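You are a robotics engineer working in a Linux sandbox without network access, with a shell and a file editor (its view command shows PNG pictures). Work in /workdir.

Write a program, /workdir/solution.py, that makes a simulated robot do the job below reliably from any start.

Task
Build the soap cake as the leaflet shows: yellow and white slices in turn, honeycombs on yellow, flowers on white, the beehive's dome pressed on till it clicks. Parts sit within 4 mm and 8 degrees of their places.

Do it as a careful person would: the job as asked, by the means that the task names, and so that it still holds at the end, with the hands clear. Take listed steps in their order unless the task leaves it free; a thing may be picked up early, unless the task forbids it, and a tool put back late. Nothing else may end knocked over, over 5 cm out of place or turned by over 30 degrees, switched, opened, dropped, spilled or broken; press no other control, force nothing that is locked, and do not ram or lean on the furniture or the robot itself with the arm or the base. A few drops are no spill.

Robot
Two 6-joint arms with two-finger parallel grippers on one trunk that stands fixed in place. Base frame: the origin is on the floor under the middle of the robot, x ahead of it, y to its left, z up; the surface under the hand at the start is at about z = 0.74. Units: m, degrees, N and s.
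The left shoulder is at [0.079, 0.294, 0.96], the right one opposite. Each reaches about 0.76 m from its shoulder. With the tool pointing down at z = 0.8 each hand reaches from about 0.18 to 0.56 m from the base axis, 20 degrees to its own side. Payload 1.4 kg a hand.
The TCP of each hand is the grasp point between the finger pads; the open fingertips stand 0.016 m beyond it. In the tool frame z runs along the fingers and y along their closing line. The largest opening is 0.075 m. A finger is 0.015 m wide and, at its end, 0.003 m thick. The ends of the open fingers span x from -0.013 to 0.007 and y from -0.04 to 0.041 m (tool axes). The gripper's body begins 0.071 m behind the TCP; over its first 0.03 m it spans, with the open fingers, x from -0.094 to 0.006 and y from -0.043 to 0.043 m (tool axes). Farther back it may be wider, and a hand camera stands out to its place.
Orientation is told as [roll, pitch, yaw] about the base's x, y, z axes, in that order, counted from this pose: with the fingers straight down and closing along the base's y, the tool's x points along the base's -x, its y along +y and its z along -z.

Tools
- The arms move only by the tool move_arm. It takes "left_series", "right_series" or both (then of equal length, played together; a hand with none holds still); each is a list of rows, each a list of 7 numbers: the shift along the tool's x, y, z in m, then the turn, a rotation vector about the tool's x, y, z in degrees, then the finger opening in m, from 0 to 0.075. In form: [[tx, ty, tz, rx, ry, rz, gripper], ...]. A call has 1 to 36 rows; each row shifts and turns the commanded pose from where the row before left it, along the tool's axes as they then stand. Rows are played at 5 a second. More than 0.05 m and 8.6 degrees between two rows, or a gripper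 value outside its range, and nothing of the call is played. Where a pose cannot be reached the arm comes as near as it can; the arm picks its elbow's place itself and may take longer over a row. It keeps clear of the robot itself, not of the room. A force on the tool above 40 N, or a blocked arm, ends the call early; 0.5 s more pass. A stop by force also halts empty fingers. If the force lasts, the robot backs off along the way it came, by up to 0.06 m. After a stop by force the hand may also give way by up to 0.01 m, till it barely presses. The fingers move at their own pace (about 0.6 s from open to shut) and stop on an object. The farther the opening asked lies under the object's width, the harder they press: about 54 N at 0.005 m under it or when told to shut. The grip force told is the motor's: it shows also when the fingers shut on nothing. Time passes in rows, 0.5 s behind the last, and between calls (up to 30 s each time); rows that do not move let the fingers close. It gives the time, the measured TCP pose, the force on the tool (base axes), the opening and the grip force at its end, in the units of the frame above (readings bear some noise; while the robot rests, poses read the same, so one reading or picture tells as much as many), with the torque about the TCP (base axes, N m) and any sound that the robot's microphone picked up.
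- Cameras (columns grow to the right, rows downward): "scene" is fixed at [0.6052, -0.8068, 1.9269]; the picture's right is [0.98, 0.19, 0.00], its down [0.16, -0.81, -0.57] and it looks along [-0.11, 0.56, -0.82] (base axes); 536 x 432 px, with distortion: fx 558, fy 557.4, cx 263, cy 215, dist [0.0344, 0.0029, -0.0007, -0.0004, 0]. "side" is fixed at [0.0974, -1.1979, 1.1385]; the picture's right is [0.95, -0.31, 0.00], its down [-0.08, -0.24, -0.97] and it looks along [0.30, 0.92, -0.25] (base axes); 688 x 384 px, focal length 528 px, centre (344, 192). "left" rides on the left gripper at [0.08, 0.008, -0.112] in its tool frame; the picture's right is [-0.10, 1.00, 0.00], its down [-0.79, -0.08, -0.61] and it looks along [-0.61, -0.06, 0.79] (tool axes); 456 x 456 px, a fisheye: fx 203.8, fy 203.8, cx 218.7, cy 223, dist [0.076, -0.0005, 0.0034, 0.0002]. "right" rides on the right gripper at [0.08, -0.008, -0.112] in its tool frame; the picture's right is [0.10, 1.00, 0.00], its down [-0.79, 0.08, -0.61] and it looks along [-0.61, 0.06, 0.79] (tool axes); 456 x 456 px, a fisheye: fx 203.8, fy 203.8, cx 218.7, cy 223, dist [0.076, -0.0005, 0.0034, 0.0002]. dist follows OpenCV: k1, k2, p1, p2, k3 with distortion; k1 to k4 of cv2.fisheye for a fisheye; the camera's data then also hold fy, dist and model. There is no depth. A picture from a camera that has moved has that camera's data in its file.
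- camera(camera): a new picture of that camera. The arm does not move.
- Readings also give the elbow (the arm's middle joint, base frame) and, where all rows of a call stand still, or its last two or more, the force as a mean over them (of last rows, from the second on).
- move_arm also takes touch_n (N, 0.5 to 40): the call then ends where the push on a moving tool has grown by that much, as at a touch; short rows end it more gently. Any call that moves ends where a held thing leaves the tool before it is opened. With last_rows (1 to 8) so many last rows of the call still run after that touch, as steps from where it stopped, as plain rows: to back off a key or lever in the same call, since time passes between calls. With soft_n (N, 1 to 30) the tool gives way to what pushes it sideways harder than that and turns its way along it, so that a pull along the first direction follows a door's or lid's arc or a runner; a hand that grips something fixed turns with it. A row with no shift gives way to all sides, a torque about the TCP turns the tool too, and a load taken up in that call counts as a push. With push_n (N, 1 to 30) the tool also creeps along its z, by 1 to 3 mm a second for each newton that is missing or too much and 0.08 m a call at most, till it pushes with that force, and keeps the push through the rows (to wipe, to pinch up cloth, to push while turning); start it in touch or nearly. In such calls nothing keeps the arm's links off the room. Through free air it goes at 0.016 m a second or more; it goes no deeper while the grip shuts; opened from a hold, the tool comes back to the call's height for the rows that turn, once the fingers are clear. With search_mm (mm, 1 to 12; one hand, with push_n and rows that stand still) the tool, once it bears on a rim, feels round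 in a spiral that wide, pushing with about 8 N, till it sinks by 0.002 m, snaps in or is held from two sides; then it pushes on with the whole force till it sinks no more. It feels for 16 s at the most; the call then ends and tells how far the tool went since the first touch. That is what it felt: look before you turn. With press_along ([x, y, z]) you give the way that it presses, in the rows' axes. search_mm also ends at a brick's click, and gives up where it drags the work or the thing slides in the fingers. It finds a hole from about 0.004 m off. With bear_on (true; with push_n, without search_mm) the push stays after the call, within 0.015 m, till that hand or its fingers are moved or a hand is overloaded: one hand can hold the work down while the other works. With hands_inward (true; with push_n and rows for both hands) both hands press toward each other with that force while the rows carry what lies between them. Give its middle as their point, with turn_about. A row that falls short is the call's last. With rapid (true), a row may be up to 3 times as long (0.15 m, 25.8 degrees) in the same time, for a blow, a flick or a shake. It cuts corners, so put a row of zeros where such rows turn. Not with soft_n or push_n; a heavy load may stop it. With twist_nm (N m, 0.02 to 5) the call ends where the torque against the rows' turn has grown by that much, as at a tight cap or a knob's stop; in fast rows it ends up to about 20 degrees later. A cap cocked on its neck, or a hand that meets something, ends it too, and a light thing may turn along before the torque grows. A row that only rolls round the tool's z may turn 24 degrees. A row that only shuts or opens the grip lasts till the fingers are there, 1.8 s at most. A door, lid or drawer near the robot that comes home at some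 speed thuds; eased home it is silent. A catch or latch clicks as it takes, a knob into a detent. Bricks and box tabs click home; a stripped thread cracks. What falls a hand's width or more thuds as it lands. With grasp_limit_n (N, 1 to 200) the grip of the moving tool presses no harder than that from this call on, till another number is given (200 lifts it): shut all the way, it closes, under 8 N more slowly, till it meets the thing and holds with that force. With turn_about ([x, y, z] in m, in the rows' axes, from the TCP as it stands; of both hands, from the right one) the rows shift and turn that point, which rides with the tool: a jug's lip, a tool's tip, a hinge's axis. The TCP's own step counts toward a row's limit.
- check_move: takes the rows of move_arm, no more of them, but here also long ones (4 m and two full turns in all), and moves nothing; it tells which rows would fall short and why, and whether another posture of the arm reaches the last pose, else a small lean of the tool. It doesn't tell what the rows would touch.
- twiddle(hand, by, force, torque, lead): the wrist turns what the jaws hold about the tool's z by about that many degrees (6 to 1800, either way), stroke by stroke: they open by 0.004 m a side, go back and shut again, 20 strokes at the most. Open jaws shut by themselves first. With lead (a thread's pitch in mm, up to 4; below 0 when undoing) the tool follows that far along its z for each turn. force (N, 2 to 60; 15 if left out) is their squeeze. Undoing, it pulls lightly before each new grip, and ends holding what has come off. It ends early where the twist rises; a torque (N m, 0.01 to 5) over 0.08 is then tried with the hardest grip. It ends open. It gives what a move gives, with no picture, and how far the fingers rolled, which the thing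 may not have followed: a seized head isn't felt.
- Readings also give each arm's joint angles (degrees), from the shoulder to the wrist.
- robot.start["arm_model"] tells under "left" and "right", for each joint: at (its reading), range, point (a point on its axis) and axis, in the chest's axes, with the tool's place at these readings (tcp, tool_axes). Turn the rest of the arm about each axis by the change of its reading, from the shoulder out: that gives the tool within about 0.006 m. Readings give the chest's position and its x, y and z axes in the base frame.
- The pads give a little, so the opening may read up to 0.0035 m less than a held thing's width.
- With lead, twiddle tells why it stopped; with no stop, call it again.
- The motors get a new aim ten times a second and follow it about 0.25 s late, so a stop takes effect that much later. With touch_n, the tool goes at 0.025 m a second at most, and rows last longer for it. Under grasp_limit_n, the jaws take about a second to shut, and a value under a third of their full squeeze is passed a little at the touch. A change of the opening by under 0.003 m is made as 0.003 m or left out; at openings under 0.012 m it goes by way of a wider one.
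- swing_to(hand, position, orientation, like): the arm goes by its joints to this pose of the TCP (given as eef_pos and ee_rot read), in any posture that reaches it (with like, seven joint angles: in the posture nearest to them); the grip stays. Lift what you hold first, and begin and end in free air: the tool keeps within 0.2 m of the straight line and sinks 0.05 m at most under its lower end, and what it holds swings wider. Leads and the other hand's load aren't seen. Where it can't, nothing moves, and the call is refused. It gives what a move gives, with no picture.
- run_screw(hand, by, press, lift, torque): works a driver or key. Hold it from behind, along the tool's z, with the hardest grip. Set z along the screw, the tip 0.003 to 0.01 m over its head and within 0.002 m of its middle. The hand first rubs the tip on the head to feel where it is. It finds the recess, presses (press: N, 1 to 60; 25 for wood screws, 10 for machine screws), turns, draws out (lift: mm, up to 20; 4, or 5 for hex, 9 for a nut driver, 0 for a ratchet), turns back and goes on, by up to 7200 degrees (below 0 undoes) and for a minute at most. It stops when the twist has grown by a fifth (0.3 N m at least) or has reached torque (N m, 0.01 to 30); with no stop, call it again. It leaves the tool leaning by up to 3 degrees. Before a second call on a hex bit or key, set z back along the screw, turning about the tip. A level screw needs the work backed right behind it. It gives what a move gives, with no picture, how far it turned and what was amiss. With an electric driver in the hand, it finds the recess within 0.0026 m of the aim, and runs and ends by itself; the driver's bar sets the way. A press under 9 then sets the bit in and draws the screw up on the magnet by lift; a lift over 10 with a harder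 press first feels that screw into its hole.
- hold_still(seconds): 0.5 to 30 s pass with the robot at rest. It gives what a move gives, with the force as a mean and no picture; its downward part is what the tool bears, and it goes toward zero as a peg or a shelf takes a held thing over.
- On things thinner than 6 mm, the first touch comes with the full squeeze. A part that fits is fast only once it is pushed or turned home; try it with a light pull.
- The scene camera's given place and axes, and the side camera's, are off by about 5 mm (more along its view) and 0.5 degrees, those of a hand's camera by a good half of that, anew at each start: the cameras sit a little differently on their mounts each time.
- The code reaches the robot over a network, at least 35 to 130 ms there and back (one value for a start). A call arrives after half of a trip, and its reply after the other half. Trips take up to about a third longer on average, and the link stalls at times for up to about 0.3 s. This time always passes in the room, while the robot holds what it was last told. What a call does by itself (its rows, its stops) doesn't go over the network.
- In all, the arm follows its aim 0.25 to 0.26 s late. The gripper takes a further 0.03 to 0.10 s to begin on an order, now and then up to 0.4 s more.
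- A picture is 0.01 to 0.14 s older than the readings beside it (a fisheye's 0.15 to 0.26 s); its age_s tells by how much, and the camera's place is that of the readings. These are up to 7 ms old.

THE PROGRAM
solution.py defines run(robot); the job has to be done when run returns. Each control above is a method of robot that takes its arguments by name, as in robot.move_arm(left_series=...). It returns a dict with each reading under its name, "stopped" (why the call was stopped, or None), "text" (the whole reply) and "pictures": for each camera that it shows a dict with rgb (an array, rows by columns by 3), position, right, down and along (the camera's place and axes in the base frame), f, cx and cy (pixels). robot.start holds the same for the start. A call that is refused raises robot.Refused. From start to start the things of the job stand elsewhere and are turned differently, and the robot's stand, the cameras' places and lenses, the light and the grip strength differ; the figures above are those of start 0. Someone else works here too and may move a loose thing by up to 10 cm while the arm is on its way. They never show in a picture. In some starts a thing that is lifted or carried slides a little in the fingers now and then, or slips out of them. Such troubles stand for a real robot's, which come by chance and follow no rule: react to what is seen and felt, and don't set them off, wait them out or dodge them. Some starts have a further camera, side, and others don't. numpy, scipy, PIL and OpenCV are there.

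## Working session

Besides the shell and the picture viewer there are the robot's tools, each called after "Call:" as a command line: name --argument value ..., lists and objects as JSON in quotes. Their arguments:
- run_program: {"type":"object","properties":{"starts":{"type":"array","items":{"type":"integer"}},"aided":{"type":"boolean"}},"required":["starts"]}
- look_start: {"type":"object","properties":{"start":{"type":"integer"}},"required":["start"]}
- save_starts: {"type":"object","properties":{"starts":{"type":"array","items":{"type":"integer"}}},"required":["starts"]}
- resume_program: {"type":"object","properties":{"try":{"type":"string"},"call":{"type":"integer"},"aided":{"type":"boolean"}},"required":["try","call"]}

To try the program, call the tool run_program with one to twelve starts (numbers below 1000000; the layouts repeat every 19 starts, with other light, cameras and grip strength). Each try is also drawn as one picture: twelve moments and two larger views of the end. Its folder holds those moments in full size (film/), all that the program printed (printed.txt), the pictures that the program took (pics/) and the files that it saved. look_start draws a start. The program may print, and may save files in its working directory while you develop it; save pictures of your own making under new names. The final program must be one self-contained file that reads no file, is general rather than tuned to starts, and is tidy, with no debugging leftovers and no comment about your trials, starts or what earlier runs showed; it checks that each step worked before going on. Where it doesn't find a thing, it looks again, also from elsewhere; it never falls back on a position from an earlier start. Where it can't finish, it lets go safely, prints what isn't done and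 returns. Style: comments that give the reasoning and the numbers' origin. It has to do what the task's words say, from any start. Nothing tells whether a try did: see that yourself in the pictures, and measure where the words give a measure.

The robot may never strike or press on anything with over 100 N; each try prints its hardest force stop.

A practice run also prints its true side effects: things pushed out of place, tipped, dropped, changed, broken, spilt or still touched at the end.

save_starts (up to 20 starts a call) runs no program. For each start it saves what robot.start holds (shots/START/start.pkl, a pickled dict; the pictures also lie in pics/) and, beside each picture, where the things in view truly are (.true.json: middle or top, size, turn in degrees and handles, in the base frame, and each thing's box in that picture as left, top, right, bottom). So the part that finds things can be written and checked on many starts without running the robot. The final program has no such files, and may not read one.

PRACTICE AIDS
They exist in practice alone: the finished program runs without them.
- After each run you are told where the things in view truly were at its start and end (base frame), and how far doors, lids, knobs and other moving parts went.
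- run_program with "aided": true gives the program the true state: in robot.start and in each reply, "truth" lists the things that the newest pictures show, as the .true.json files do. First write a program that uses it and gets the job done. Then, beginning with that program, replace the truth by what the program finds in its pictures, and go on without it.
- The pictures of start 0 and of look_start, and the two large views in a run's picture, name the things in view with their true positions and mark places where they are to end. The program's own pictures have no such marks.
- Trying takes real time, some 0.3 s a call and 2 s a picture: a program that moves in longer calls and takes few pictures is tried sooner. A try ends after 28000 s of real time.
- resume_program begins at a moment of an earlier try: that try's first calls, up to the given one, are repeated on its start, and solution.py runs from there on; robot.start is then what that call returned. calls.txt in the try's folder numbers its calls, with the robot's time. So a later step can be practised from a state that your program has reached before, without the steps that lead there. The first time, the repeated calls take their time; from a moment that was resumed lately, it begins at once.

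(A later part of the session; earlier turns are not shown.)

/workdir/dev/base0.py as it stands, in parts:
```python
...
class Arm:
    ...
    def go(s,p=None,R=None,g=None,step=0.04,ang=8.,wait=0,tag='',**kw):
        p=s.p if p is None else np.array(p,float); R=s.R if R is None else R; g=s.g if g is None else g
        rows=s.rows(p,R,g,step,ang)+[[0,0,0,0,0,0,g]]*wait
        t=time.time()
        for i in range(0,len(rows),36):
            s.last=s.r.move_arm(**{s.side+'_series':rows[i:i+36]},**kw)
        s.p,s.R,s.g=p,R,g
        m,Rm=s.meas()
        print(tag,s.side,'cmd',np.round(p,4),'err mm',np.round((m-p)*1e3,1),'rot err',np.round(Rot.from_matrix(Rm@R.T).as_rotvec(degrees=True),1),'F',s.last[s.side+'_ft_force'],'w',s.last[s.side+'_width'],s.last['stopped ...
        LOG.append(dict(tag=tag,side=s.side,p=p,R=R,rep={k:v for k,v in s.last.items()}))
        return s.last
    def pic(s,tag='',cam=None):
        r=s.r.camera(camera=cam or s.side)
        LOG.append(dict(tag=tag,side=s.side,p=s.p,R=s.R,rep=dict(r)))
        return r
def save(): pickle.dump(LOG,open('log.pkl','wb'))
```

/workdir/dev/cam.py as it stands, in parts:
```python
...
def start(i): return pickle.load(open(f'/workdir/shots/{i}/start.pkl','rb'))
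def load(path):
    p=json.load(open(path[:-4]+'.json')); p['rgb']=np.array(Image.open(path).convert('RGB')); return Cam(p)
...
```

View /workdir/v/a.png

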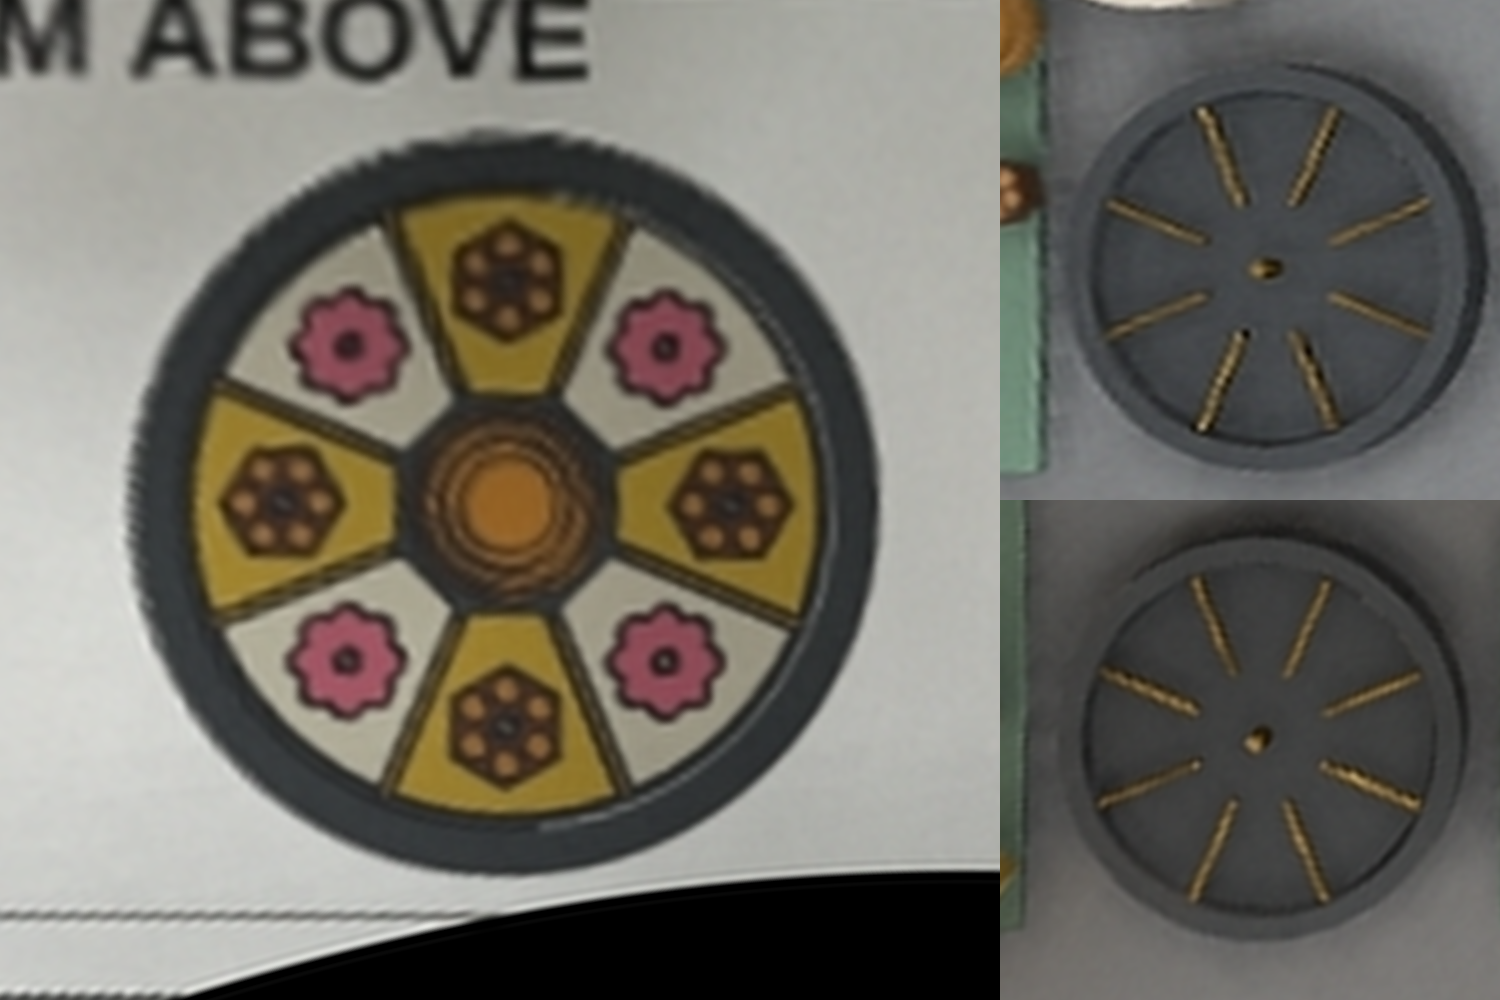

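```bash
cd /workdir/dev; cat > k0.py <<'E'
from cam import *
from scipy.spatial.transform import Rotation as Rot
np.set_printoptions(precision=4,suppress=True,linewidth=150)
for i in (0,1,6):
  d=start(i)
  for side in ('left','right'):
    m=d['arm_model'][side]
    P=np.array(m['point']);A=np.array(m['axis']);at=np.array(m['at']);T=np.array(m['tcp']);X=np.array(m['tool_axes']).T
    # turn to the reference reading
    ref=np.array([0,0,0,90,90,90,0.])
    P=P.copy();A=A.copy()
    for j in range(7):
        if j==2: continue
        R=Rot.from_rotvec(A[j]/np.linalg.norm(A[j])*np.radians(ref[j]-at[j])).as_matrix()
        P[j+1:]=(P[j+1:]-P[j])@R.T+P[j];A[j+1:]=A[j+1:]@R.T;T=R@(T-P[j])+P[j];X=R@X
    print(i,side);print(np.hstack([P,A])[[0,1,3,4,5,6]]) if i==0 else 0;print(T,X.ravel())
import glob
for i in range(19):
    T={}
    for f in glob.glob(f'../shots/{i}/pics/*.true.json'):
        for t in json.load(open(f))['things']: T[(t['name'],tuple(t['centre']))]=t
    o=[]
    for (n,c),t in sorted(T.items()):
        dl=np.hypot(c[0]-.06,c[1]-.3);dr=np.hypot(c[0]-.06,c[1]+.3)
        if n=='cake plate': o.append('plate L%.2f R%.2f'%(dl,dr))
        elif min(dl,dr)>.62: o.append('%s %.3f(%.2f,%.2f)'%(n.split()[-1],min(dl,dr),c[0],c[1]))
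    print(i,*o)
E
python3 k0.py
```

```text
0 left
[[ 0.06    0.3    -0.0409  0.      0.     -1.    ]
 [ 0.08    0.3     0.     -0.0001  1.      0.    ]
 [ 0.08    0.3     0.264  -0.0001  1.      0.    ]
 [ 0.325   0.3     0.324  -0.0001  1.      0.    ]
 [ 0.3644  0.3     0.25    1.      0.      0.0001]
 [ 0.325   0.3     0.2147 -0.     -0.      1.    ]]
[0.281  0.3    0.0837] [-1.     -0.      0.     -0.0001  1.      0.     -0.     -0.     -1.    ]
0 right
[[ 0.06   -0.3    -0.0409  0.      0.      1.    ]
 [ 0.08   -0.3     0.      0.      1.      0.    ]
 [ 0.08   -0.3     0.264   0.      1.     -0.    ]
 [ 0.325  -0.3     0.324   0.      1.     -0.    ]
 [ 0.3645 -0.3     0.25   -1.      0.     -0.0001]
 [ 0.325  -0.3     0.2147  0.     -0.     -1.    ]]
[ 0.281  -0.3     0.0837] [-1.     -0.      0.      0.      1.     -0.     -0.0001  0.     -1.    ]
1 left
[0.281  0.3    0.0838] [-1.     -0.     -0.     -0.      1.      0.      0.0001  0.     -1.    ]
1 right
[ 0.281  -0.3     0.0837] [-1.     -0.      0.0001 -0.0001  1.     -0.0001 -0.0001 -0.     -1.    ]
6 left
[0.281  0.3    0.0837] [-1.      0.0001 -0.0001  0.0001  1.      0.      0.0001  0.0001 -1.    ]
6 right
[ 0.281  -0.2999  0.0837] [-1.0001 -0.     -0.     -0.      1.      0.0001  0.0001  0.0001 -1.    ]
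0 plate L0.49 R0.56 slice 0.707(0.76,0.43)
1 plate L0.43 R0.70 slice 0.678(0.64,0.65) slice 0.702(0.71,0.57)
2 plate L0.55 R0.50 honeycomb 0.636(0.67,-0.12)
3 plate L0.49 R0.56 honeycomb 0.663(0.72,-0.25)
4 plate L0.57 R0.51 slice 0.702(0.76,0.23) flower 0.652(0.71,-0.34) honeycomb 0.621(0.66,-0.15) slice 0.625(0.68,0.40)
5 plate L0.49 R0.56 slice 0.658(0.71,0.39) honeycomb 0.642(0.70,-0.23)
6 plate L0.53 R0.49 slice 0.647(0.64,0.01) honeycomb 0.680(0.73,-0.42)
7 plate L0.55 R0.50 slice 0.644(0.70,0.37) flower 0.628(0.69,-0.36)
8 plate L0.58 R0.48
9 plate L0.52 R0.53 slice 0.663(0.72,0.38) honeycomb 0.698(0.76,-0.32) slice 0.683(0.74,0.29)
10 plate L0.55 R0.50 slice 0.647(0.65,0.04) slice 0.664(0.72,0.31)
11 plate L0.49 R0.56 slice 0.666(0.71,0.45)
12 plate L0.49 R0.56 slice 0.658(0.68,0.52)
13 plate L0.55 R0.50 honeycomb 0.625(0.66,-0.14) honeycomb 0.654(0.70,-0.44) slice 0.649(0.71,0.31)
14 plate L0.53 R0.47 slice 0.707(0.77,0.34) honeycomb 0.620(0.66,-0.13) honeycomb 0.657(0.71,-0.39)
15 plate L0.54 R0.49 honeycomb 0.630(0.69,-0.32)
16 plate L0.55 R0.50
17 plate L0.58 R0.48 flower 0.683(0.74,-0.35)
18 plate L0.50 R0.55 slice 0.673(0.72,0.41) flower 0.697(0.76,-0.30) honeycomb 0.627(0.67,-0.16)
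```

```bash
cd /workdir; cat > dev/kin.py <<'E'
import numpy as np
from scipy.spatial.transform import Rotation as Rot
R0=np.diag([-1.,1,-1])
PTS=np.array([[0,0,0],[.02,0,0],[.02,0,.264],[.265,0,.324],[.265,0,.25],[.265,0,.25]])
AX=np.array([[0,0,1.],[0,1,0],[0,1,0],[0,1,0],[-1,0,0],[0,0,-1]])
TCP0=np.array([.221,0,.0837])
BASE={'left':np.array([.06,.3,.96]),'right':np.array([.06,-.3,.96])}
LO=np.radians([-148,-88,-88,-178,-88,-118]);HI=np.radians([148,118,85,-2,88,118])
def rv(v): return Rot.from_rotvec(v).as_matrix()
def canon(side,q):
    q=np.array(q,float)[[0,1,3,4,5,6]]-[0,0,90,90,90,0]
    if side=='left': q*=[-1,1,1,1,-1,-1]
    return np.radians(q)
def chain(side,a):
    R=np.eye(3);t=BASE[side].copy();P=[];A=[]
    for j in range(6):
        P.append(t+R@PTS[j]);A.append(R@AX[j]);Rj=rv(AX[j]*a[j]);t=t+R@(PTS[j]-Rj@PTS[j]);R=R@Rj
    return t+R@TCP0,R@R0,np.array(P),np.array(A)
def fk(side,a): return chain(side,a)[:2]
def ik(side,p,R):
    W=np.array(p)-.1663*R[:,2]-.044*R[:,0]-BASE[side]
    a1=np.arctan2(W[1],W[0]);M=rv([0,0,-a1])@R@R0
    s,a5,a6=Rot.from_matrix(M).as_euler('YXZ');a5=-a5;a6=-a6
    r=np.hypot(W[0],W[1])+.074*np.sin(s)-.02;z=W[2]+.074*np.cos(s)
    l1=.264;l2=np.hypot(.245,.06);c=(r*r+z*z-l1*l1-l2*l2)/(2*l1*l2)
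    if abs(c)>1: return None
    e=np.arccos(c);a2=np.arctan2(r,z)-np.arctan2(l2*np.sin(e),l1+l2*c);a3=e-np.arctan2(.245,.06)
    a=np.array([a1,a2,a3,s-a2-a3,a5,a6])
    return a if np.all(a>LO) and np.all(a<HI) else None
def HT(h,t,roll=0): return Rot.from_euler('xyz',[roll,-t,h],degrees=True).as_matrix()@R0
def azim(side,p): return np.degrees(np.arctan2(p[1]-BASE[side][1],p[0]-BASE[side][0]))
E
cd dev; python3 -c "
from kin import *; import pickle
np.set_printoptions(precision=4,suppress=True,linewidth=150)
for e in pickle.load(open('../runs/003_start0/log.pkl','rb')):
    r=e['rep'];s=e['side']
    if s+'_eef_pos' not in r: continue
    a=canon(s,r[s+'_joint angles']);p,R=fk(s,a);Rm=Rot.from_euler('xyz',r[s+'_ee_rot'],degrees=True).as_matrix()@R0
    b=ik(s,r[s+'_eef_pos'],Rm)
    print((p-r[s+'_eef_pos'])*1e3,np.degrees(a),None if b is None else np.degrees(b-a))
for th in range(0,70,10):
  print(th,[max([r for r in np.arange(.3,.8,.002) if (a:=ik('right',[.06+r,-.3,z],HT(h,th))) is not None and a[2]>np.radians(-62)],default=0).round(3) for z,h in [(.755,0),(.8,0),(.87,0),(.755,30),(.8,30),(.8,60),(.8,90)]])
"

```

```text
[ 0.2065 -0.1792  0.0162] [13.   6.8 -4.6 -2.6 -0.1 12.4] [ 0.0372 -0.0674  0.0744 -0.0407 -0.0092  0.0369]
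[-0.0643  0.3151 -0.2799] [  6.3  -7.1  27.9 -69.9  -3.4  -2.8] [-0.0908 -0.0061 -0.0522  0.0517 -0.1222 -0.0729]
[-0.4333  0.3106  0.1071] [  20.3   38.3    6.8 -119.2    9.4    2.5] [-0.0402  0.0701 -0.1138  0.063   0.011   0.0297]
[0.0167 0.1232 0.1793] [  19.1   55.8  -15.3 -118.9    9.1    2.4] [ 0.0032  0.0094 -0.009   0.037   0.0591  0.0267]
[-0.0162  0.2275  0.519 ] [  18.3   62.3  -25.8 -115.2    8.4    2.3] [ 0.0033  0.0514  0.0158 -0.0564  0.0816 -0.0363]
[ 0.2122 -0.3643  0.6842] [  19.    63.8  -25.9 -117.2    8.6    2.2] [ 0.0367  0.0491 -0.0338  0.0915  0.0268  0.0444]
[ 0.3307 -0.3056  0.1442] [ 27.6  82.3 -70.7 -89.1  11.9   2.8] [ 0.0432 -0.0373  0.0433  0.07    0.0442 -0.0257]
[ 0.1566 -0.4966 -0.3684] [ 27.6  83.5 -73.7 -85.8  12.2   2.8] None
[-0.1495  0.4161 -0.3561] [  15.7   61.1  -27.6 -107.7    1.5    0.8] [-0.0175 -0.024  -0.0407  0.0672  0.0737 -0.0152]
[ 0.0317 -0.1583  0.3352] [ 29.3  75.7 -72.1 -77.9   5.8   1.6] [ 0.0088  0.6936 -1.4056  0.7945 -0.0124  0.0045]
0 [np.float64(0.486), np.float64(0.48), np.float64(0.464), np.float64(0.492), np.float64(0.486), np.float64(0.502), np.float64(0.524)]
10 [np.float64(0.528), np.float64(0.522), np.float64(0.506), np.float64(0.528), np.float64(0.522), np.float64(0.524), np.float64(0.524)]
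20 [np.float64(0.57), np.float64(0.566), np.float64(0.55), np.float64(0.566), np.float64(0.56), np.float64(0.544), np.float64(0.524)]
30 [np.float64(0.612), np.float64(0.608), np.float64(0.594), np.float64(0.602), np.float64(0.598), np.float64(0.564), np.float64(0.52)]
40 [np.float64(0.652), np.float64(0.65), np.float64(0.638), np.float64(0.636), np.float64(0.632), np.float64(0.584), np.float64(0.512)]
50 [np.float64(0.686), np.float64(0.686), np.float64(0.678), np.float64(0.666), np.float64(0.666), np.float64(0.602), np.float64(0.502)]
60 [np.float64(0.716), np.float64(0.718), np.float64(0.712), np.float64(0.692), np.float64(0.694), np.float64(0.618), np.float64(0.472)]
```

```bash
cd /workdir; cat dev/base0.py dev/kin.py > solution.py; cat >> solution.py <<'E'
def run(robot):
    L=Arm(robot,'left'); R=Arm(robot,'right')
    T={t['name']:t for t in robot.start['truth']}
    C=np.array(T['cake plate']['centre'])
    rng=np.random.default_rng(1)
    for A,B in ((L,R),(R,L)):
        sg=1 if B.side=='left' else -1
        B.go([0.3,0.45*sg,0.96],HT(30*sg,10),tag='park')
        n=0
        while n<22:
            h=azim(A.side,C)+rng.uniform(-70,70); th=rng.uniform(-5,50); roll=rng.uniform(-15,15)
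            Rr=HT(h,th,roll)
            look=Rr@np.array([-0.25,0,1.]); d=rng.uniform(.17,.3)
            cam=C+rng.normal(0,.02,3)*[1,1,0]-look/np.linalg.norm(look)*d
            p=cam-Rr@[.08,0,-.112]
            a=ik(A.side,p,Rr)
            if a is None or p[2]<.87 or cam[2]<.88 or a[2]<np.radians(-58) or a[3]>np.radians(-8) or cam[0]<.25: continue
            n+=1
            A.go(p,Rr,wait=2,tag='mv',step=.03); A.pic('cal')
        if A is L:
            A.go([.45,.15,.88],HT(-20,20),wait=2,tag='f0')
            for k in range(3): A.go(tag='zero')
            for ax in range(3):
                for sgn in [1]*8+[-1]*12:
                    A.go(A.p+np.eye(3)[ax]*sgn*.001,tag='f%d'%ax)
    save()
E
sed -i "s/        print(tag,s.side,'cmd'/        if tag[:1]=='f' or tag=='zero' or s.last['stopped']: print(tag,s.side,'cmd'/" solution.py
```

```text
(no output)
```

Call:
run_program --starts '[0]' --aided true

```text
start 0: the program ran to its end; ended at 157 s after 154 calls; force stops 0; side effects: none; picture: runs/004_start0/film.png
truly, at the start (base frame, m): cake plate middle [0.49, 0.055, 0.752], turned -90.0 degrees; soap honeycomb middle [0.369, -0.378, 0.747], turned 26.0 degrees; goat milk soap slice middle [0.425, 0.302, 0.773], turned 138.0 degrees; soap flower middle [0.2, 0.022, 0.747], turned 180.0 degrees; turmeric soap slice middle [0.625, 0.317, 0.773], turned 94.0 degrees; turmeric soap slice middle [0.295, 0.207, 0.767], turned -101.0 degrees; soap honeycomb middle [0.5, -0.304, 0.753], turned -151.0 degrees; goat milk soap slice middle [0.648, 0.105, 0.767], turned 174.0 degrees; goat milk soap slice middle [0.551, 0.428, 0.773], turned 71.0 degrees; turmeric soap slice middle [0.514, 0.31, 0.773], turned 180.0 degrees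; soap honeycomb middle [0.528, 0.193, 0.753], turned 134.0 degrees; goat milk soap slice middle [0.486, 0.526, 0.767], turned -73.0 degrees; soap flower middle [0.407, -0.125, 0.753], turned -24.0 degrees; soap flower middle [0.48, -0.235, 0.753], turned -96.0 degrees; turmeric soap slice middle [0.755, 0.43, 0.767], turned -114.0 degrees; soap honeycomb middle [0.583, -0.192, 0.753], turned 177.0 degrees
truly, at the end (base frame, m): cake plate middle [0.49, 0.055, 0.752], turned -90.0 degrees; soap honeycomb middle [0.369, -0.378, 0.747], turned 26.0 degrees; goat milk soap slice middle [0.425, 0.302, 0.773], turned 138.0 degrees; soap flower middle [0.2, 0.022, 0.747], turned 180.0 degrees; turmeric soap slice middle [0.625, 0.317, 0.773], turned 94.0 degrees; turmeric soap slice middle [0.295, 0.207, 0.767], turned -101.0 degrees; soap honeycomb middle [0.5, -0.304, 0.753], turned -151.0 degrees; goat milk soap slice middle [0.648, 0.105, 0.767], turned 174.0 degrees; goat milk soap slice middle [0.551, 0.428, 0.773], turned 71.0 degrees; turmeric soap slice middle [0.514, 0.31, 0.773], turned 180.0 degrees; soap honeycomb middle [0.528, 0.193, 0.753], turned 134.0 degrees; goat milk soap slice middle [0.486, 0.526, 0.767], turned -73.0 degrees; soap flower middle [0.407, -0.125, 0.753], turned -24.0 degrees; soap flower middle [0.48, -0.235, 0.753], turned -96.0 degrees; turmeric soap slice middle [0.755, 0.43, 0.767], turned -114.0 degrees; soap honeycomb middle [0.583, -0.192, 0.753], turned 177.0 degrees
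8 ] err mm [-1.2  2.2  0.5] rot err [ 0.2  0.2 -0.6] F [-3.8, 1.8, -0.3] w 0.075 None [] 0.7s
f2 left cmd [0.446 0.146 0.881] err mm [-1.2  2.2 -0.5] rot err [ 0.2  0.2 -0.6] F [-2.8, 1.5, -0.1] w 0.075 None [] 0.5s
f2 left cmd [0.446 0.146 0.882] err mm [0.  1.3 0. ] rot err [ 0.1  0.1 -0.6] F [-3.3, 1.6, -1.1] w 0.075 None [] 0.5s
f2 left cmd [0.446 0.146 0.883] err mm [ 0.1  1.1 -0.6] rot err [ 0.1 -0.  -0.6] F [-2.3, 1.4, -0.5] w 0.075 None [] 0.5s
f2 left cmd [0.446 0.146 0.884] err mm [ 1.7  1.2 -0.3] rot err [-0.  -0.3 -0.5] F [-3.2, 1.2, -0.1] w 0.075 None [] 0.5s
f2 left cmd [0.446 0.146 0.885] err mm [ 2.2  0.5 -0.5] rot err [-0.  -0.3 -0.5] F [-2.2, 1.5, -1.0] w 0.075 None [] 0.5s
f2 left cmd [0.446 0.146 0.886] err mm [ 1.7  0.2 -1.1] rot err [ 0.  -0.2 -0.6] F [-1.8, 0.5, -0.5] w 0.075 None [] 0.6s
f2 left cmd [0.446 0.146 0.887] err mm [ 2.1  0.2 -0.8] rot err [-0.  -0.3 -0.6] F [-1.5, 1.3, -1.9] w 0.075 None [] 0.7s
f2 left cmd [0.446 0.146 0.888] err mm [ 2.1  0.9 -1.5] rot err [ 0.  -0.2 -0.5] F [-1.0, 0.7, -1.2] w 0.075 None [] 0.6s
f2 left cmd [0.446 0.146 0.887] err mm [ 2.   0.8 -0.7] rot err [ 0.1 -0.1 -0.5] F [-1.3, 1.1, -0.5] w 0.075 None [] 0.5s
f2 left cmd [0.446 0.146 0.886] err mm [2.2 0.  0.4] rot err [ 0.  -0.2 -0.6] F [-2.8, 2.0, -0.4] w 0.075 None [] 0.5s
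f2 left cmd [0.446 0.146 0.885] err mm [2.2 0.1 1.3] rot err [ 0.  -0.2 -0.6] F [-2.5, 1.5, 1.0] w 0.075 None [] 0.5s
f2 left cmd [0.446 0.146 0.884] err mm [1.4 0.6 1.2] rot err [ 0.1 -0.  -0.6] F [-0.9, 0.5, 2.0] w 0.075 None [] 0.5s
f2 left cmd [0.446 0.146 0.883] err mm [0.2 1.5 1.2] rot err [ 0.2  0.2 -0.5] F [1.4, -0.1, 0.9] w 0.075 None [] 0.5s
f2 left cmd [0.446 0.146 0.882] err mm [-1.   2.1  0.9] rot err [ 0.3  0.4 -0.5] F [1.0, -0.4, 1.9] w 0.075 None [] 0.7s
f2 left cmd [0.446 0.146 0.881] err mm [-0.6  1.4  1.5] rot err [ 0.2  0.2 -0.5] F [0.2, -0.8, 1.6] w 0.075 None [] 0.5s
f2 left cmd [0.446 0.146 0.88 ] err mm [-0.4  1.5  2.4] rot err [ 0.2  0.2 -0.5] F [0.2, -0.8, 1.3] w 0.075 None [] 0.5s
f2 left cmd [0.446 0.146 0.879] err mm [0.  1.1 2. ] rot err [ 0.2  0.3 -0.6] F [-0.3, -0.2, 1.4] w 0.075 None [] 0.5s
f2 left cmd [0.446 0.146 0.878] err mm [0.  1.6 1.9] rot err [ 0.3  0.4 -0.5] F [-1.2, 1.0, 0.2] w 0.075 None [] 0.5s
f2 left cmd [0.446 0.146 0.877] err mm [0.1 1.1 2.6] rot err [ 0.2  0.3 -0.6] F [0.8, 0.0, 1.4] w 0.075 None [] 0.5s
f2 left cmd [0.446 0.146 0.876] err mm [-1.4  1.6  1.6] rot err [ 0.3  0.5 -0.6] F [1.1, -0.2, 2.2] w 0.075 None [] 0.5s
```

```bash
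cd /workdir/dev; python3 -c "
from kin import *; import pickle
np.set_printoptions(precision=2,suppress=True,linewidth=170)
prev=None
for i,e in enumerate(pickle.load(open('../runs/004_start0/log.pkl','rb'))):
    r=e['rep'];s=e['side']
    if s+'_eef_pos' not in r: continue
    Rm=Rot.from_euler('xyz',r[s+'_ee_rot'],degrees=True).as_matrix()@R0
    a=np.degrees(canon(s,r[s+'_joint angles']));c=ik(s,e['p'],e['R'])
    if c is None: print('none');continue
    c=np.degrees(c)
    if e['tag'] in('zero','f0') or (e['tag']=='mv' and i<30): print(e['tag'],s[0],a,a-c,''.join('+' if x>0 else '-' for x in (c-prev)) if prev is not None else '',(np.array(r[s+'_eef_pos'])-e['p'])*1e3)
    prev=c
"
cd ..;  python3 -c "
from PIL import Image
import glob
f=sorted(glob.glob('runs/004_start0/pics/*[tt].png'))[2:]
M=Image.new('RGB',(456*4,300*3))
for i,g in enumerate(f[::4]+[f[-1]]): M.paste(Image.open(g).crop((0,0,456,300)),(456*(i%4),300*(i//4)))
M.save('v/a.png')"
```

```text
mv l [-15.8   6.3  43.9 -94.7  19.    8.3] [-0.07 -0.62 -0.26  1.35 -0.55 -0.52] +++-++ [-1.65  1.16  1.74]
mv l [-19.2  39.4 -16.5 -41.6  22.4  22.2] [-0.07 -0.65  0.92 -1.09 -0.44 -0.6 ] -+-+++ [ 0.78 -0.49  1.13]
mv l [-39.   15.1  15.3 -54.9  -5.3  20.5] [-0.23  0.1   0.37  0.29  0.41  0.35] --+--- [-3.78 -0.17 -2.9 ]
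mv l [-17.   42.3 -28.6 -29.9  21.   33.3] [ 0.04  0.33 -0.97  0.11 -0.54 -0.5 ] ++-+++ [3.56 0.24 1.69]
mv l [-39.   16.1  20.7 -63.  -11.   -2.1] [ 0.15  0.23  0.33 -0.07  0.69  0.9 ] --+--- [-2.01  1.   -3.23]
mv l [-31.1  24.4   1.6 -51.7  -6.6 -34.5] [-0.53 -0.09  0.03 -0.3  -0.56  0.43] ++-++- [ 0.11 -2.22  0.97]
mv l [-35.3  22.   11.3 -56.1 -18.4 -42.8] [ 0.    0.48 -0.3   0.75  0.38  0.6 ] --+--- [-2.12  0.68 -2.24]
mv l [-28.   16.9  13.8 -58.6  -0.7 -20.9] [ 0.02  0.31 -0.25  0.2  -0.38 -0.59] +-+-++ [ 0.5   0.67 -0.9 ]
mv l [-37.4  58.2 -50.8 -11.   -6.1  21.6] [ 0.   -0.51  0.55 -0.58  0.46 -0.46] -+-+-+ [-0.27 -1.66  1.57]
mv l [-24.6  18.1  18.2 -66.5   6.9 -11.2] [ 0.01  0.47 -0.27  0.7  -0.42  0.59] +-+-+- [-0.77  2.45 -3.37]
mv l [-31.2  37.5 -22.  -34.6  -2.3  -1.9] [ 0.13 -0.28  0.57 -1.11  0.45 -0.46] -+-+-+ [ 1.53 -1.59 -0.03]
mv l [-22.6  43.6 -24.6 -29.6  16.3  53.1] [ 0.12 -0.42  0.61 -0.8  -0.4  -0.2 ] ++-+++ [1.5  1.35 1.12]
mv l [-24.2  -3.   54.2 -97.1   9.9  17.8] [0.51 0.11 0.14 0.88 0.91 0.87] --+--- [-2.68  2.35 -3.07]
mv l [-41.5  39.1 -15.1 -39.6 -27.2 -70.5] [ 0.26 -0.28  0.1  -0.47  0.49  0.71] -+-+-- [ 1.57 -0.05  1.67]
mv l [-17.7  56.3 -47.2 -13.9   9.8 -48.9] [-0.01 -0.08 -0.34 -0.09 -0.6  -0.43] ++-+++ [2.11 0.47 1.47]
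f0 l [-21.1  27.    3.6 -49.7  -0.7  -1.5] [-0.02  0.81 -1.52  1.6  -0.33 -0.49] +-+-++ [0.8 0.3 1. ]
zero l [-21.1  26.8   3.8 -49.8  -0.6  -1.5] [-0.02  0.61 -1.32  1.5  -0.23 -0.49] ------ [0.3 0.5 1.1]
zero l [-21.1  26.8   3.8 -49.8  -0.6  -1.5] [-0.02  0.61 -1.32  1.5  -0.23 -0.49] ------ [0.4 0.5 1.1]
zero l [-21.1  26.8   3.8 -49.8  -0.6  -1.5] [-0.02  0.61 -1.32  1.5  -0.23 -0.49] ------ [0.3 0.5 1.1]
f0 l [-21.   26.9   3.8 -49.9  -0.6  -1.4] [ 0.03  0.52 -1.03  1.31 -0.25 -0.44] ++-+++ [-0.2  0.6  0.9]
f0 l [-21.   26.9   3.8 -50.   -0.6  -1.4] [-0.02  0.32 -0.74  1.11 -0.27 -0.48] ++-+++ [-0.7  0.7  0.9]
f0 l [-21.   26.9   3.7 -50.1  -0.6  -1.4] [-0.08  0.12 -0.54  0.92 -0.28 -0.53] ++-+++ [-0.7  0.4  1. ]
f0 l [-21.   26.9   3.7 -50.1  -0.6  -1.4] [-0.13 -0.07 -0.25  0.82 -0.3  -0.58] ++-+++ [-1.7  0.4  1. ]
f0 l [-20.9  27.1   3.2 -50.1  -0.6  -1.3] [-0.08 -0.07 -0.45  0.72 -0.32 -0.53] ++-+++ [-0.5  0.4  1.8]
f0 l [-20.8  27.3   3.1 -50.1  -0.5  -1.1] [-0.03 -0.07 -0.26  0.62 -0.24 -0.37] ++-+++ [-0.8  0.6  1.2]
f0 l [-20.8  27.3   3.1 -50.1  -0.5  -1.1] [-0.08 -0.26  0.04  0.52 -0.25 -0.42] ++-+++ [-1.8  0.6  1.3]
f0 l [-20.7  27.5   2.9 -50.1  -0.5  -1.1] [-0.02 -0.26  0.14  0.42 -0.27 -0.47] ++-+++ [-2.   0.9  1.1]
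f0 l [-20.8  27.4   2.9 -50.1  -0.5  -1.1] [-0.08 -0.16 -0.16  0.52 -0.25 -0.42] --+--- [-1.1  0.7  1.3]
f0 l [-20.8  27.4   2.9 -50.1  -0.5  -1.1] [-0.03  0.03 -0.46  0.62 -0.24 -0.37] --+--- [-0.2  0.6  1.3]
f0 l [-20.9  27.4   3.2 -50.1  -0.5  -1.1] [-0.08  0.23 -0.45  0.72 -0.22 -0.33] --+--- [-0.8  0.4 -0.4]
f0 l [-20.9  27.4   3.4 -50.1  -0.5  -1.1] [-0.03  0.43 -0.55  0.82 -0.2  -0.28] --+--- [-0.6  0.7 -0.6]
f0 l [-20.8  27.1   3.9 -50.2  -0.5  -1.1] [ 0.12  0.32 -0.34  0.82 -0.18 -0.23] --+--- [-1.6  1.8 -1.1]
f0 l [-21.   26.9   4.2 -50.2  -0.5  -1.1] [-0.02  0.32 -0.34  0.91 -0.17 -0.18] --+--- [-1.8  1.1 -0.8]
f0 l [-20.9  26.8   4.5 -50.4  -0.5  -1.1] [ 0.13  0.42 -0.33  0.81 -0.15 -0.14] --+--- [-1.8  1.9 -1.7]
f0 l [-21.   26.7   4.6 -50.5  -0.5  -1.1] [ 0.08  0.51 -0.52  0.8  -0.13 -0.09] --+--- [-0.7  1.3 -1.1]
f0 l [-21.   26.4   4.9 -50.5  -0.5  -1.1] [ 0.13  0.41 -0.51  0.9  -0.11 -0.04] --+--- [-1.1  1.8 -1.2]
f0 l [-21.1  26.3   5.1 -50.6  -0.5  -1.1] [ 0.08  0.5  -0.59  0.89 -0.1   0.01] --+--- [-0.6  1.6 -1.4]
f0 l [-21.1  26.1   5.6 -50.8  -0.5  -1.1] [ 0.13  0.5  -0.38  0.78 -0.08  0.06] --+--- [-1.6  1.6 -2. ]
f0 l [-21.1  26.    5.6 -50.8  -0.6  -1.1] [ 0.18  0.59 -0.67  0.87 -0.16  0.11] --+--- [ 0.   1.6 -1.2]
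```

View /workdir/v/a.png

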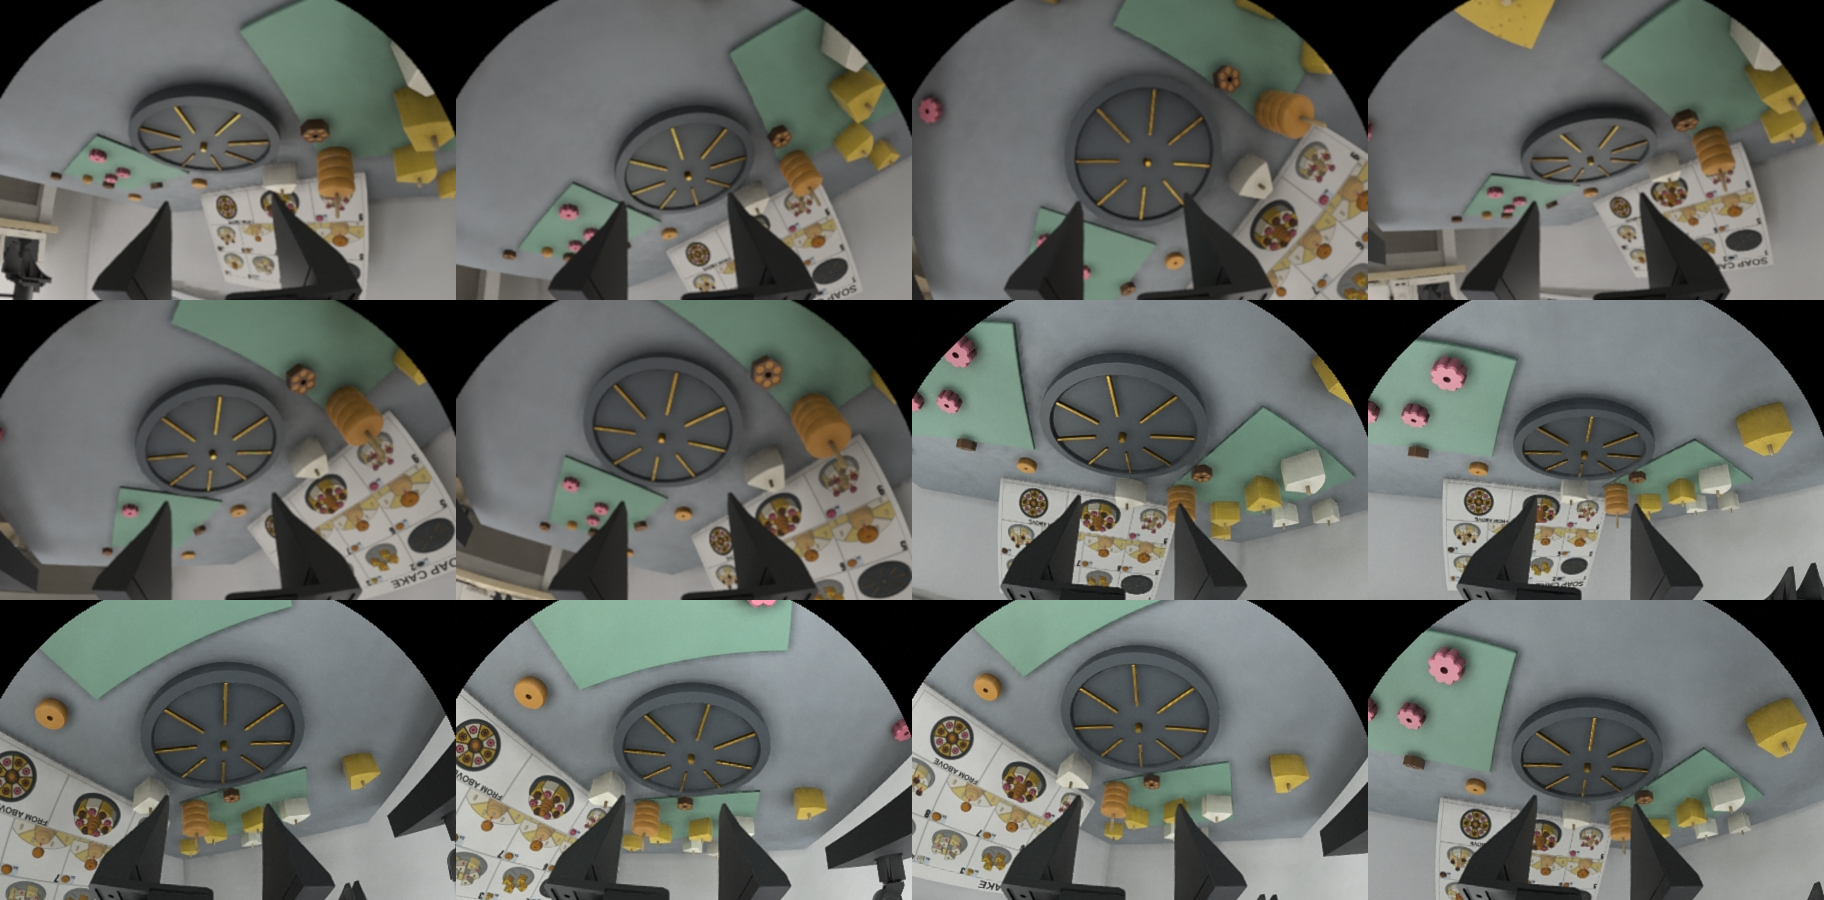

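```bash
cd /workdir; python3 -c "
from PIL import Image
import glob
f=sorted(glob.glob('runs/004_start0/pics/*[tt].png'))[2:]
M=Image.new('RGB',(1800,1100))
M.paste(Image.open(f[24]).crop((110,40,335,260)).resize((1125,1100),Image.BICUBIC),(0,0))
M.paste(Image.open(f[20]).crop((290,50,425,160)).resize((675,550),Image.BICUBIC),(1125,0))
M.paste(Image.open(f[28]).crop((10,30,145,140)).resize((675,550),Image.BICUBIC),(1125,550))
M.save('v/a.png')"
```

```text
(no output)
```

View /workdir/v/a.png

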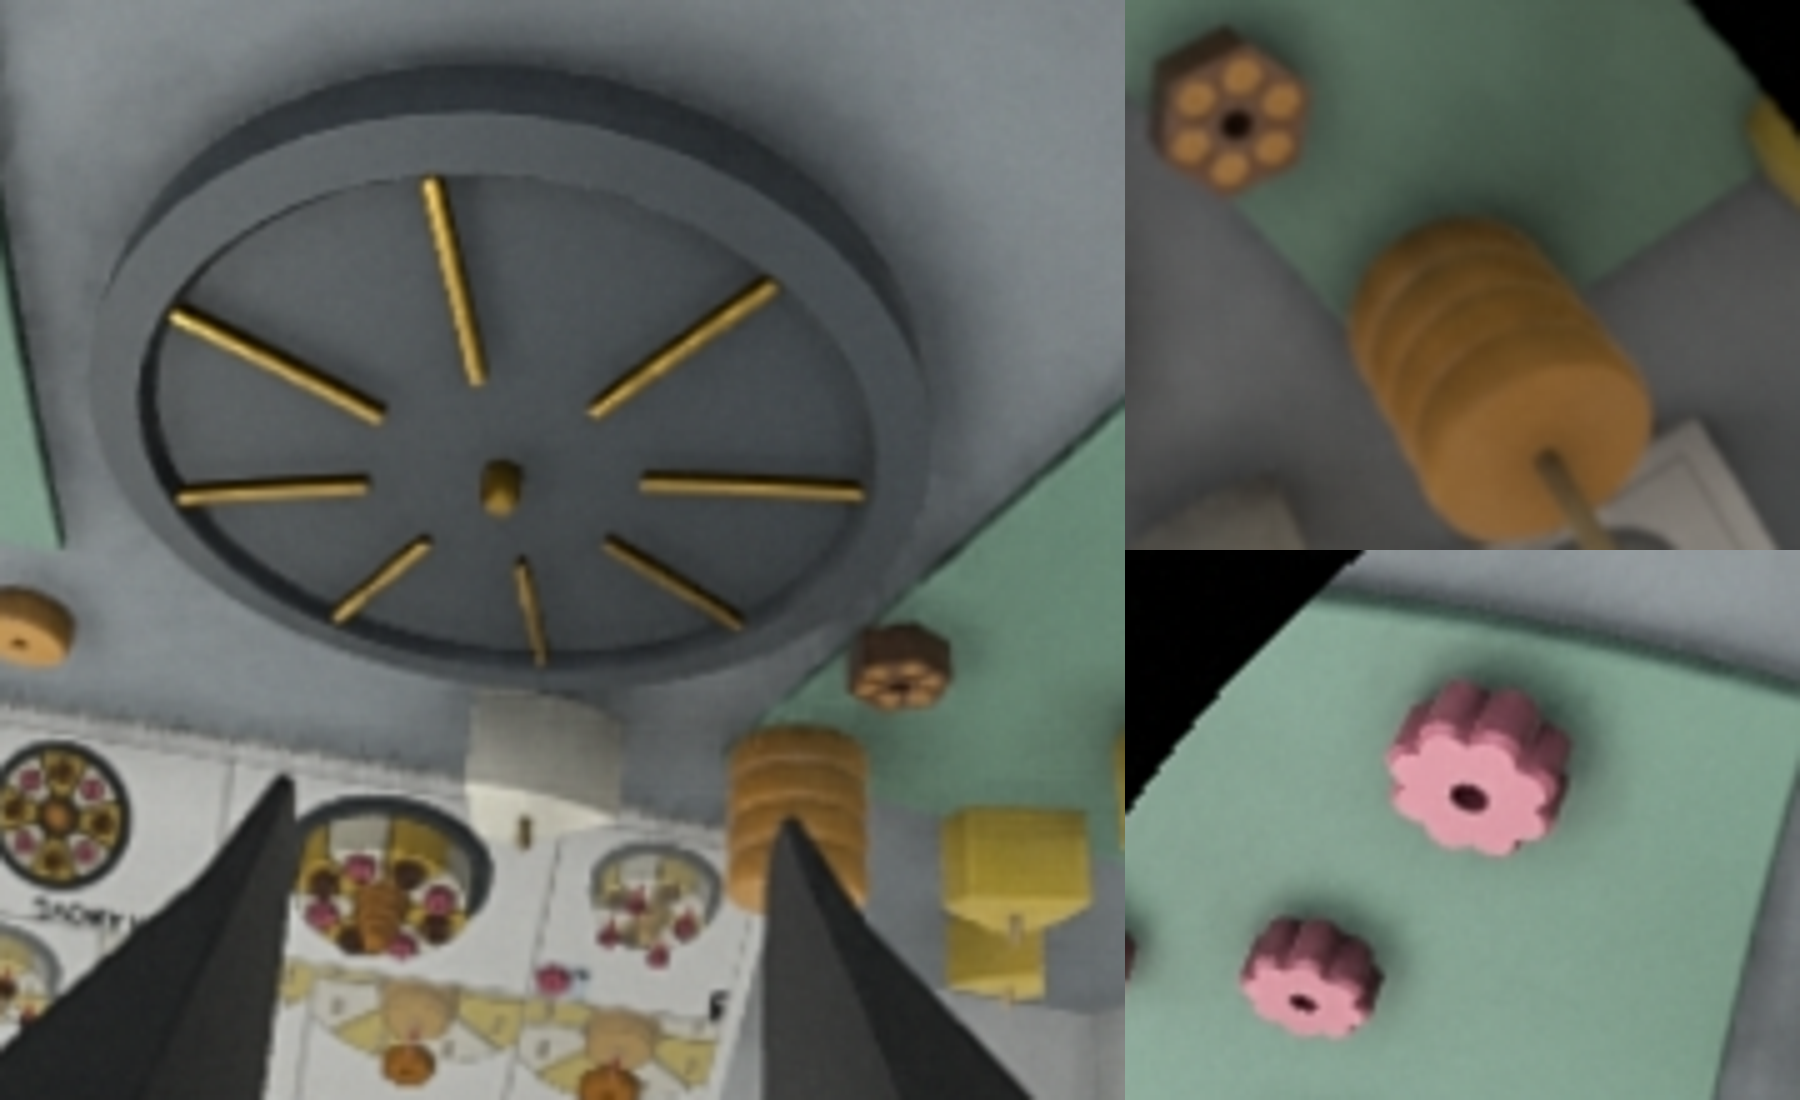

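```bash
cd /workdir; python3 -c "
from PIL import Image, ImageDraw
M=Image.new('RGB',(1800,1140))
k=0
for i in range(1,16):
  for s in ('left','right'):
    im=Image.open(f'shots/{i}/pics/000_{s}.png').convert('RGB').crop((100,60,400,288)); ImageDraw.Draw(im).text((3,3),f'{i}{s}',fill='red')
    M.paste(im,(300*(k%6),228*(k//6)));k+=1
M.save('v/a.png')"
```

```text
(no output)
```

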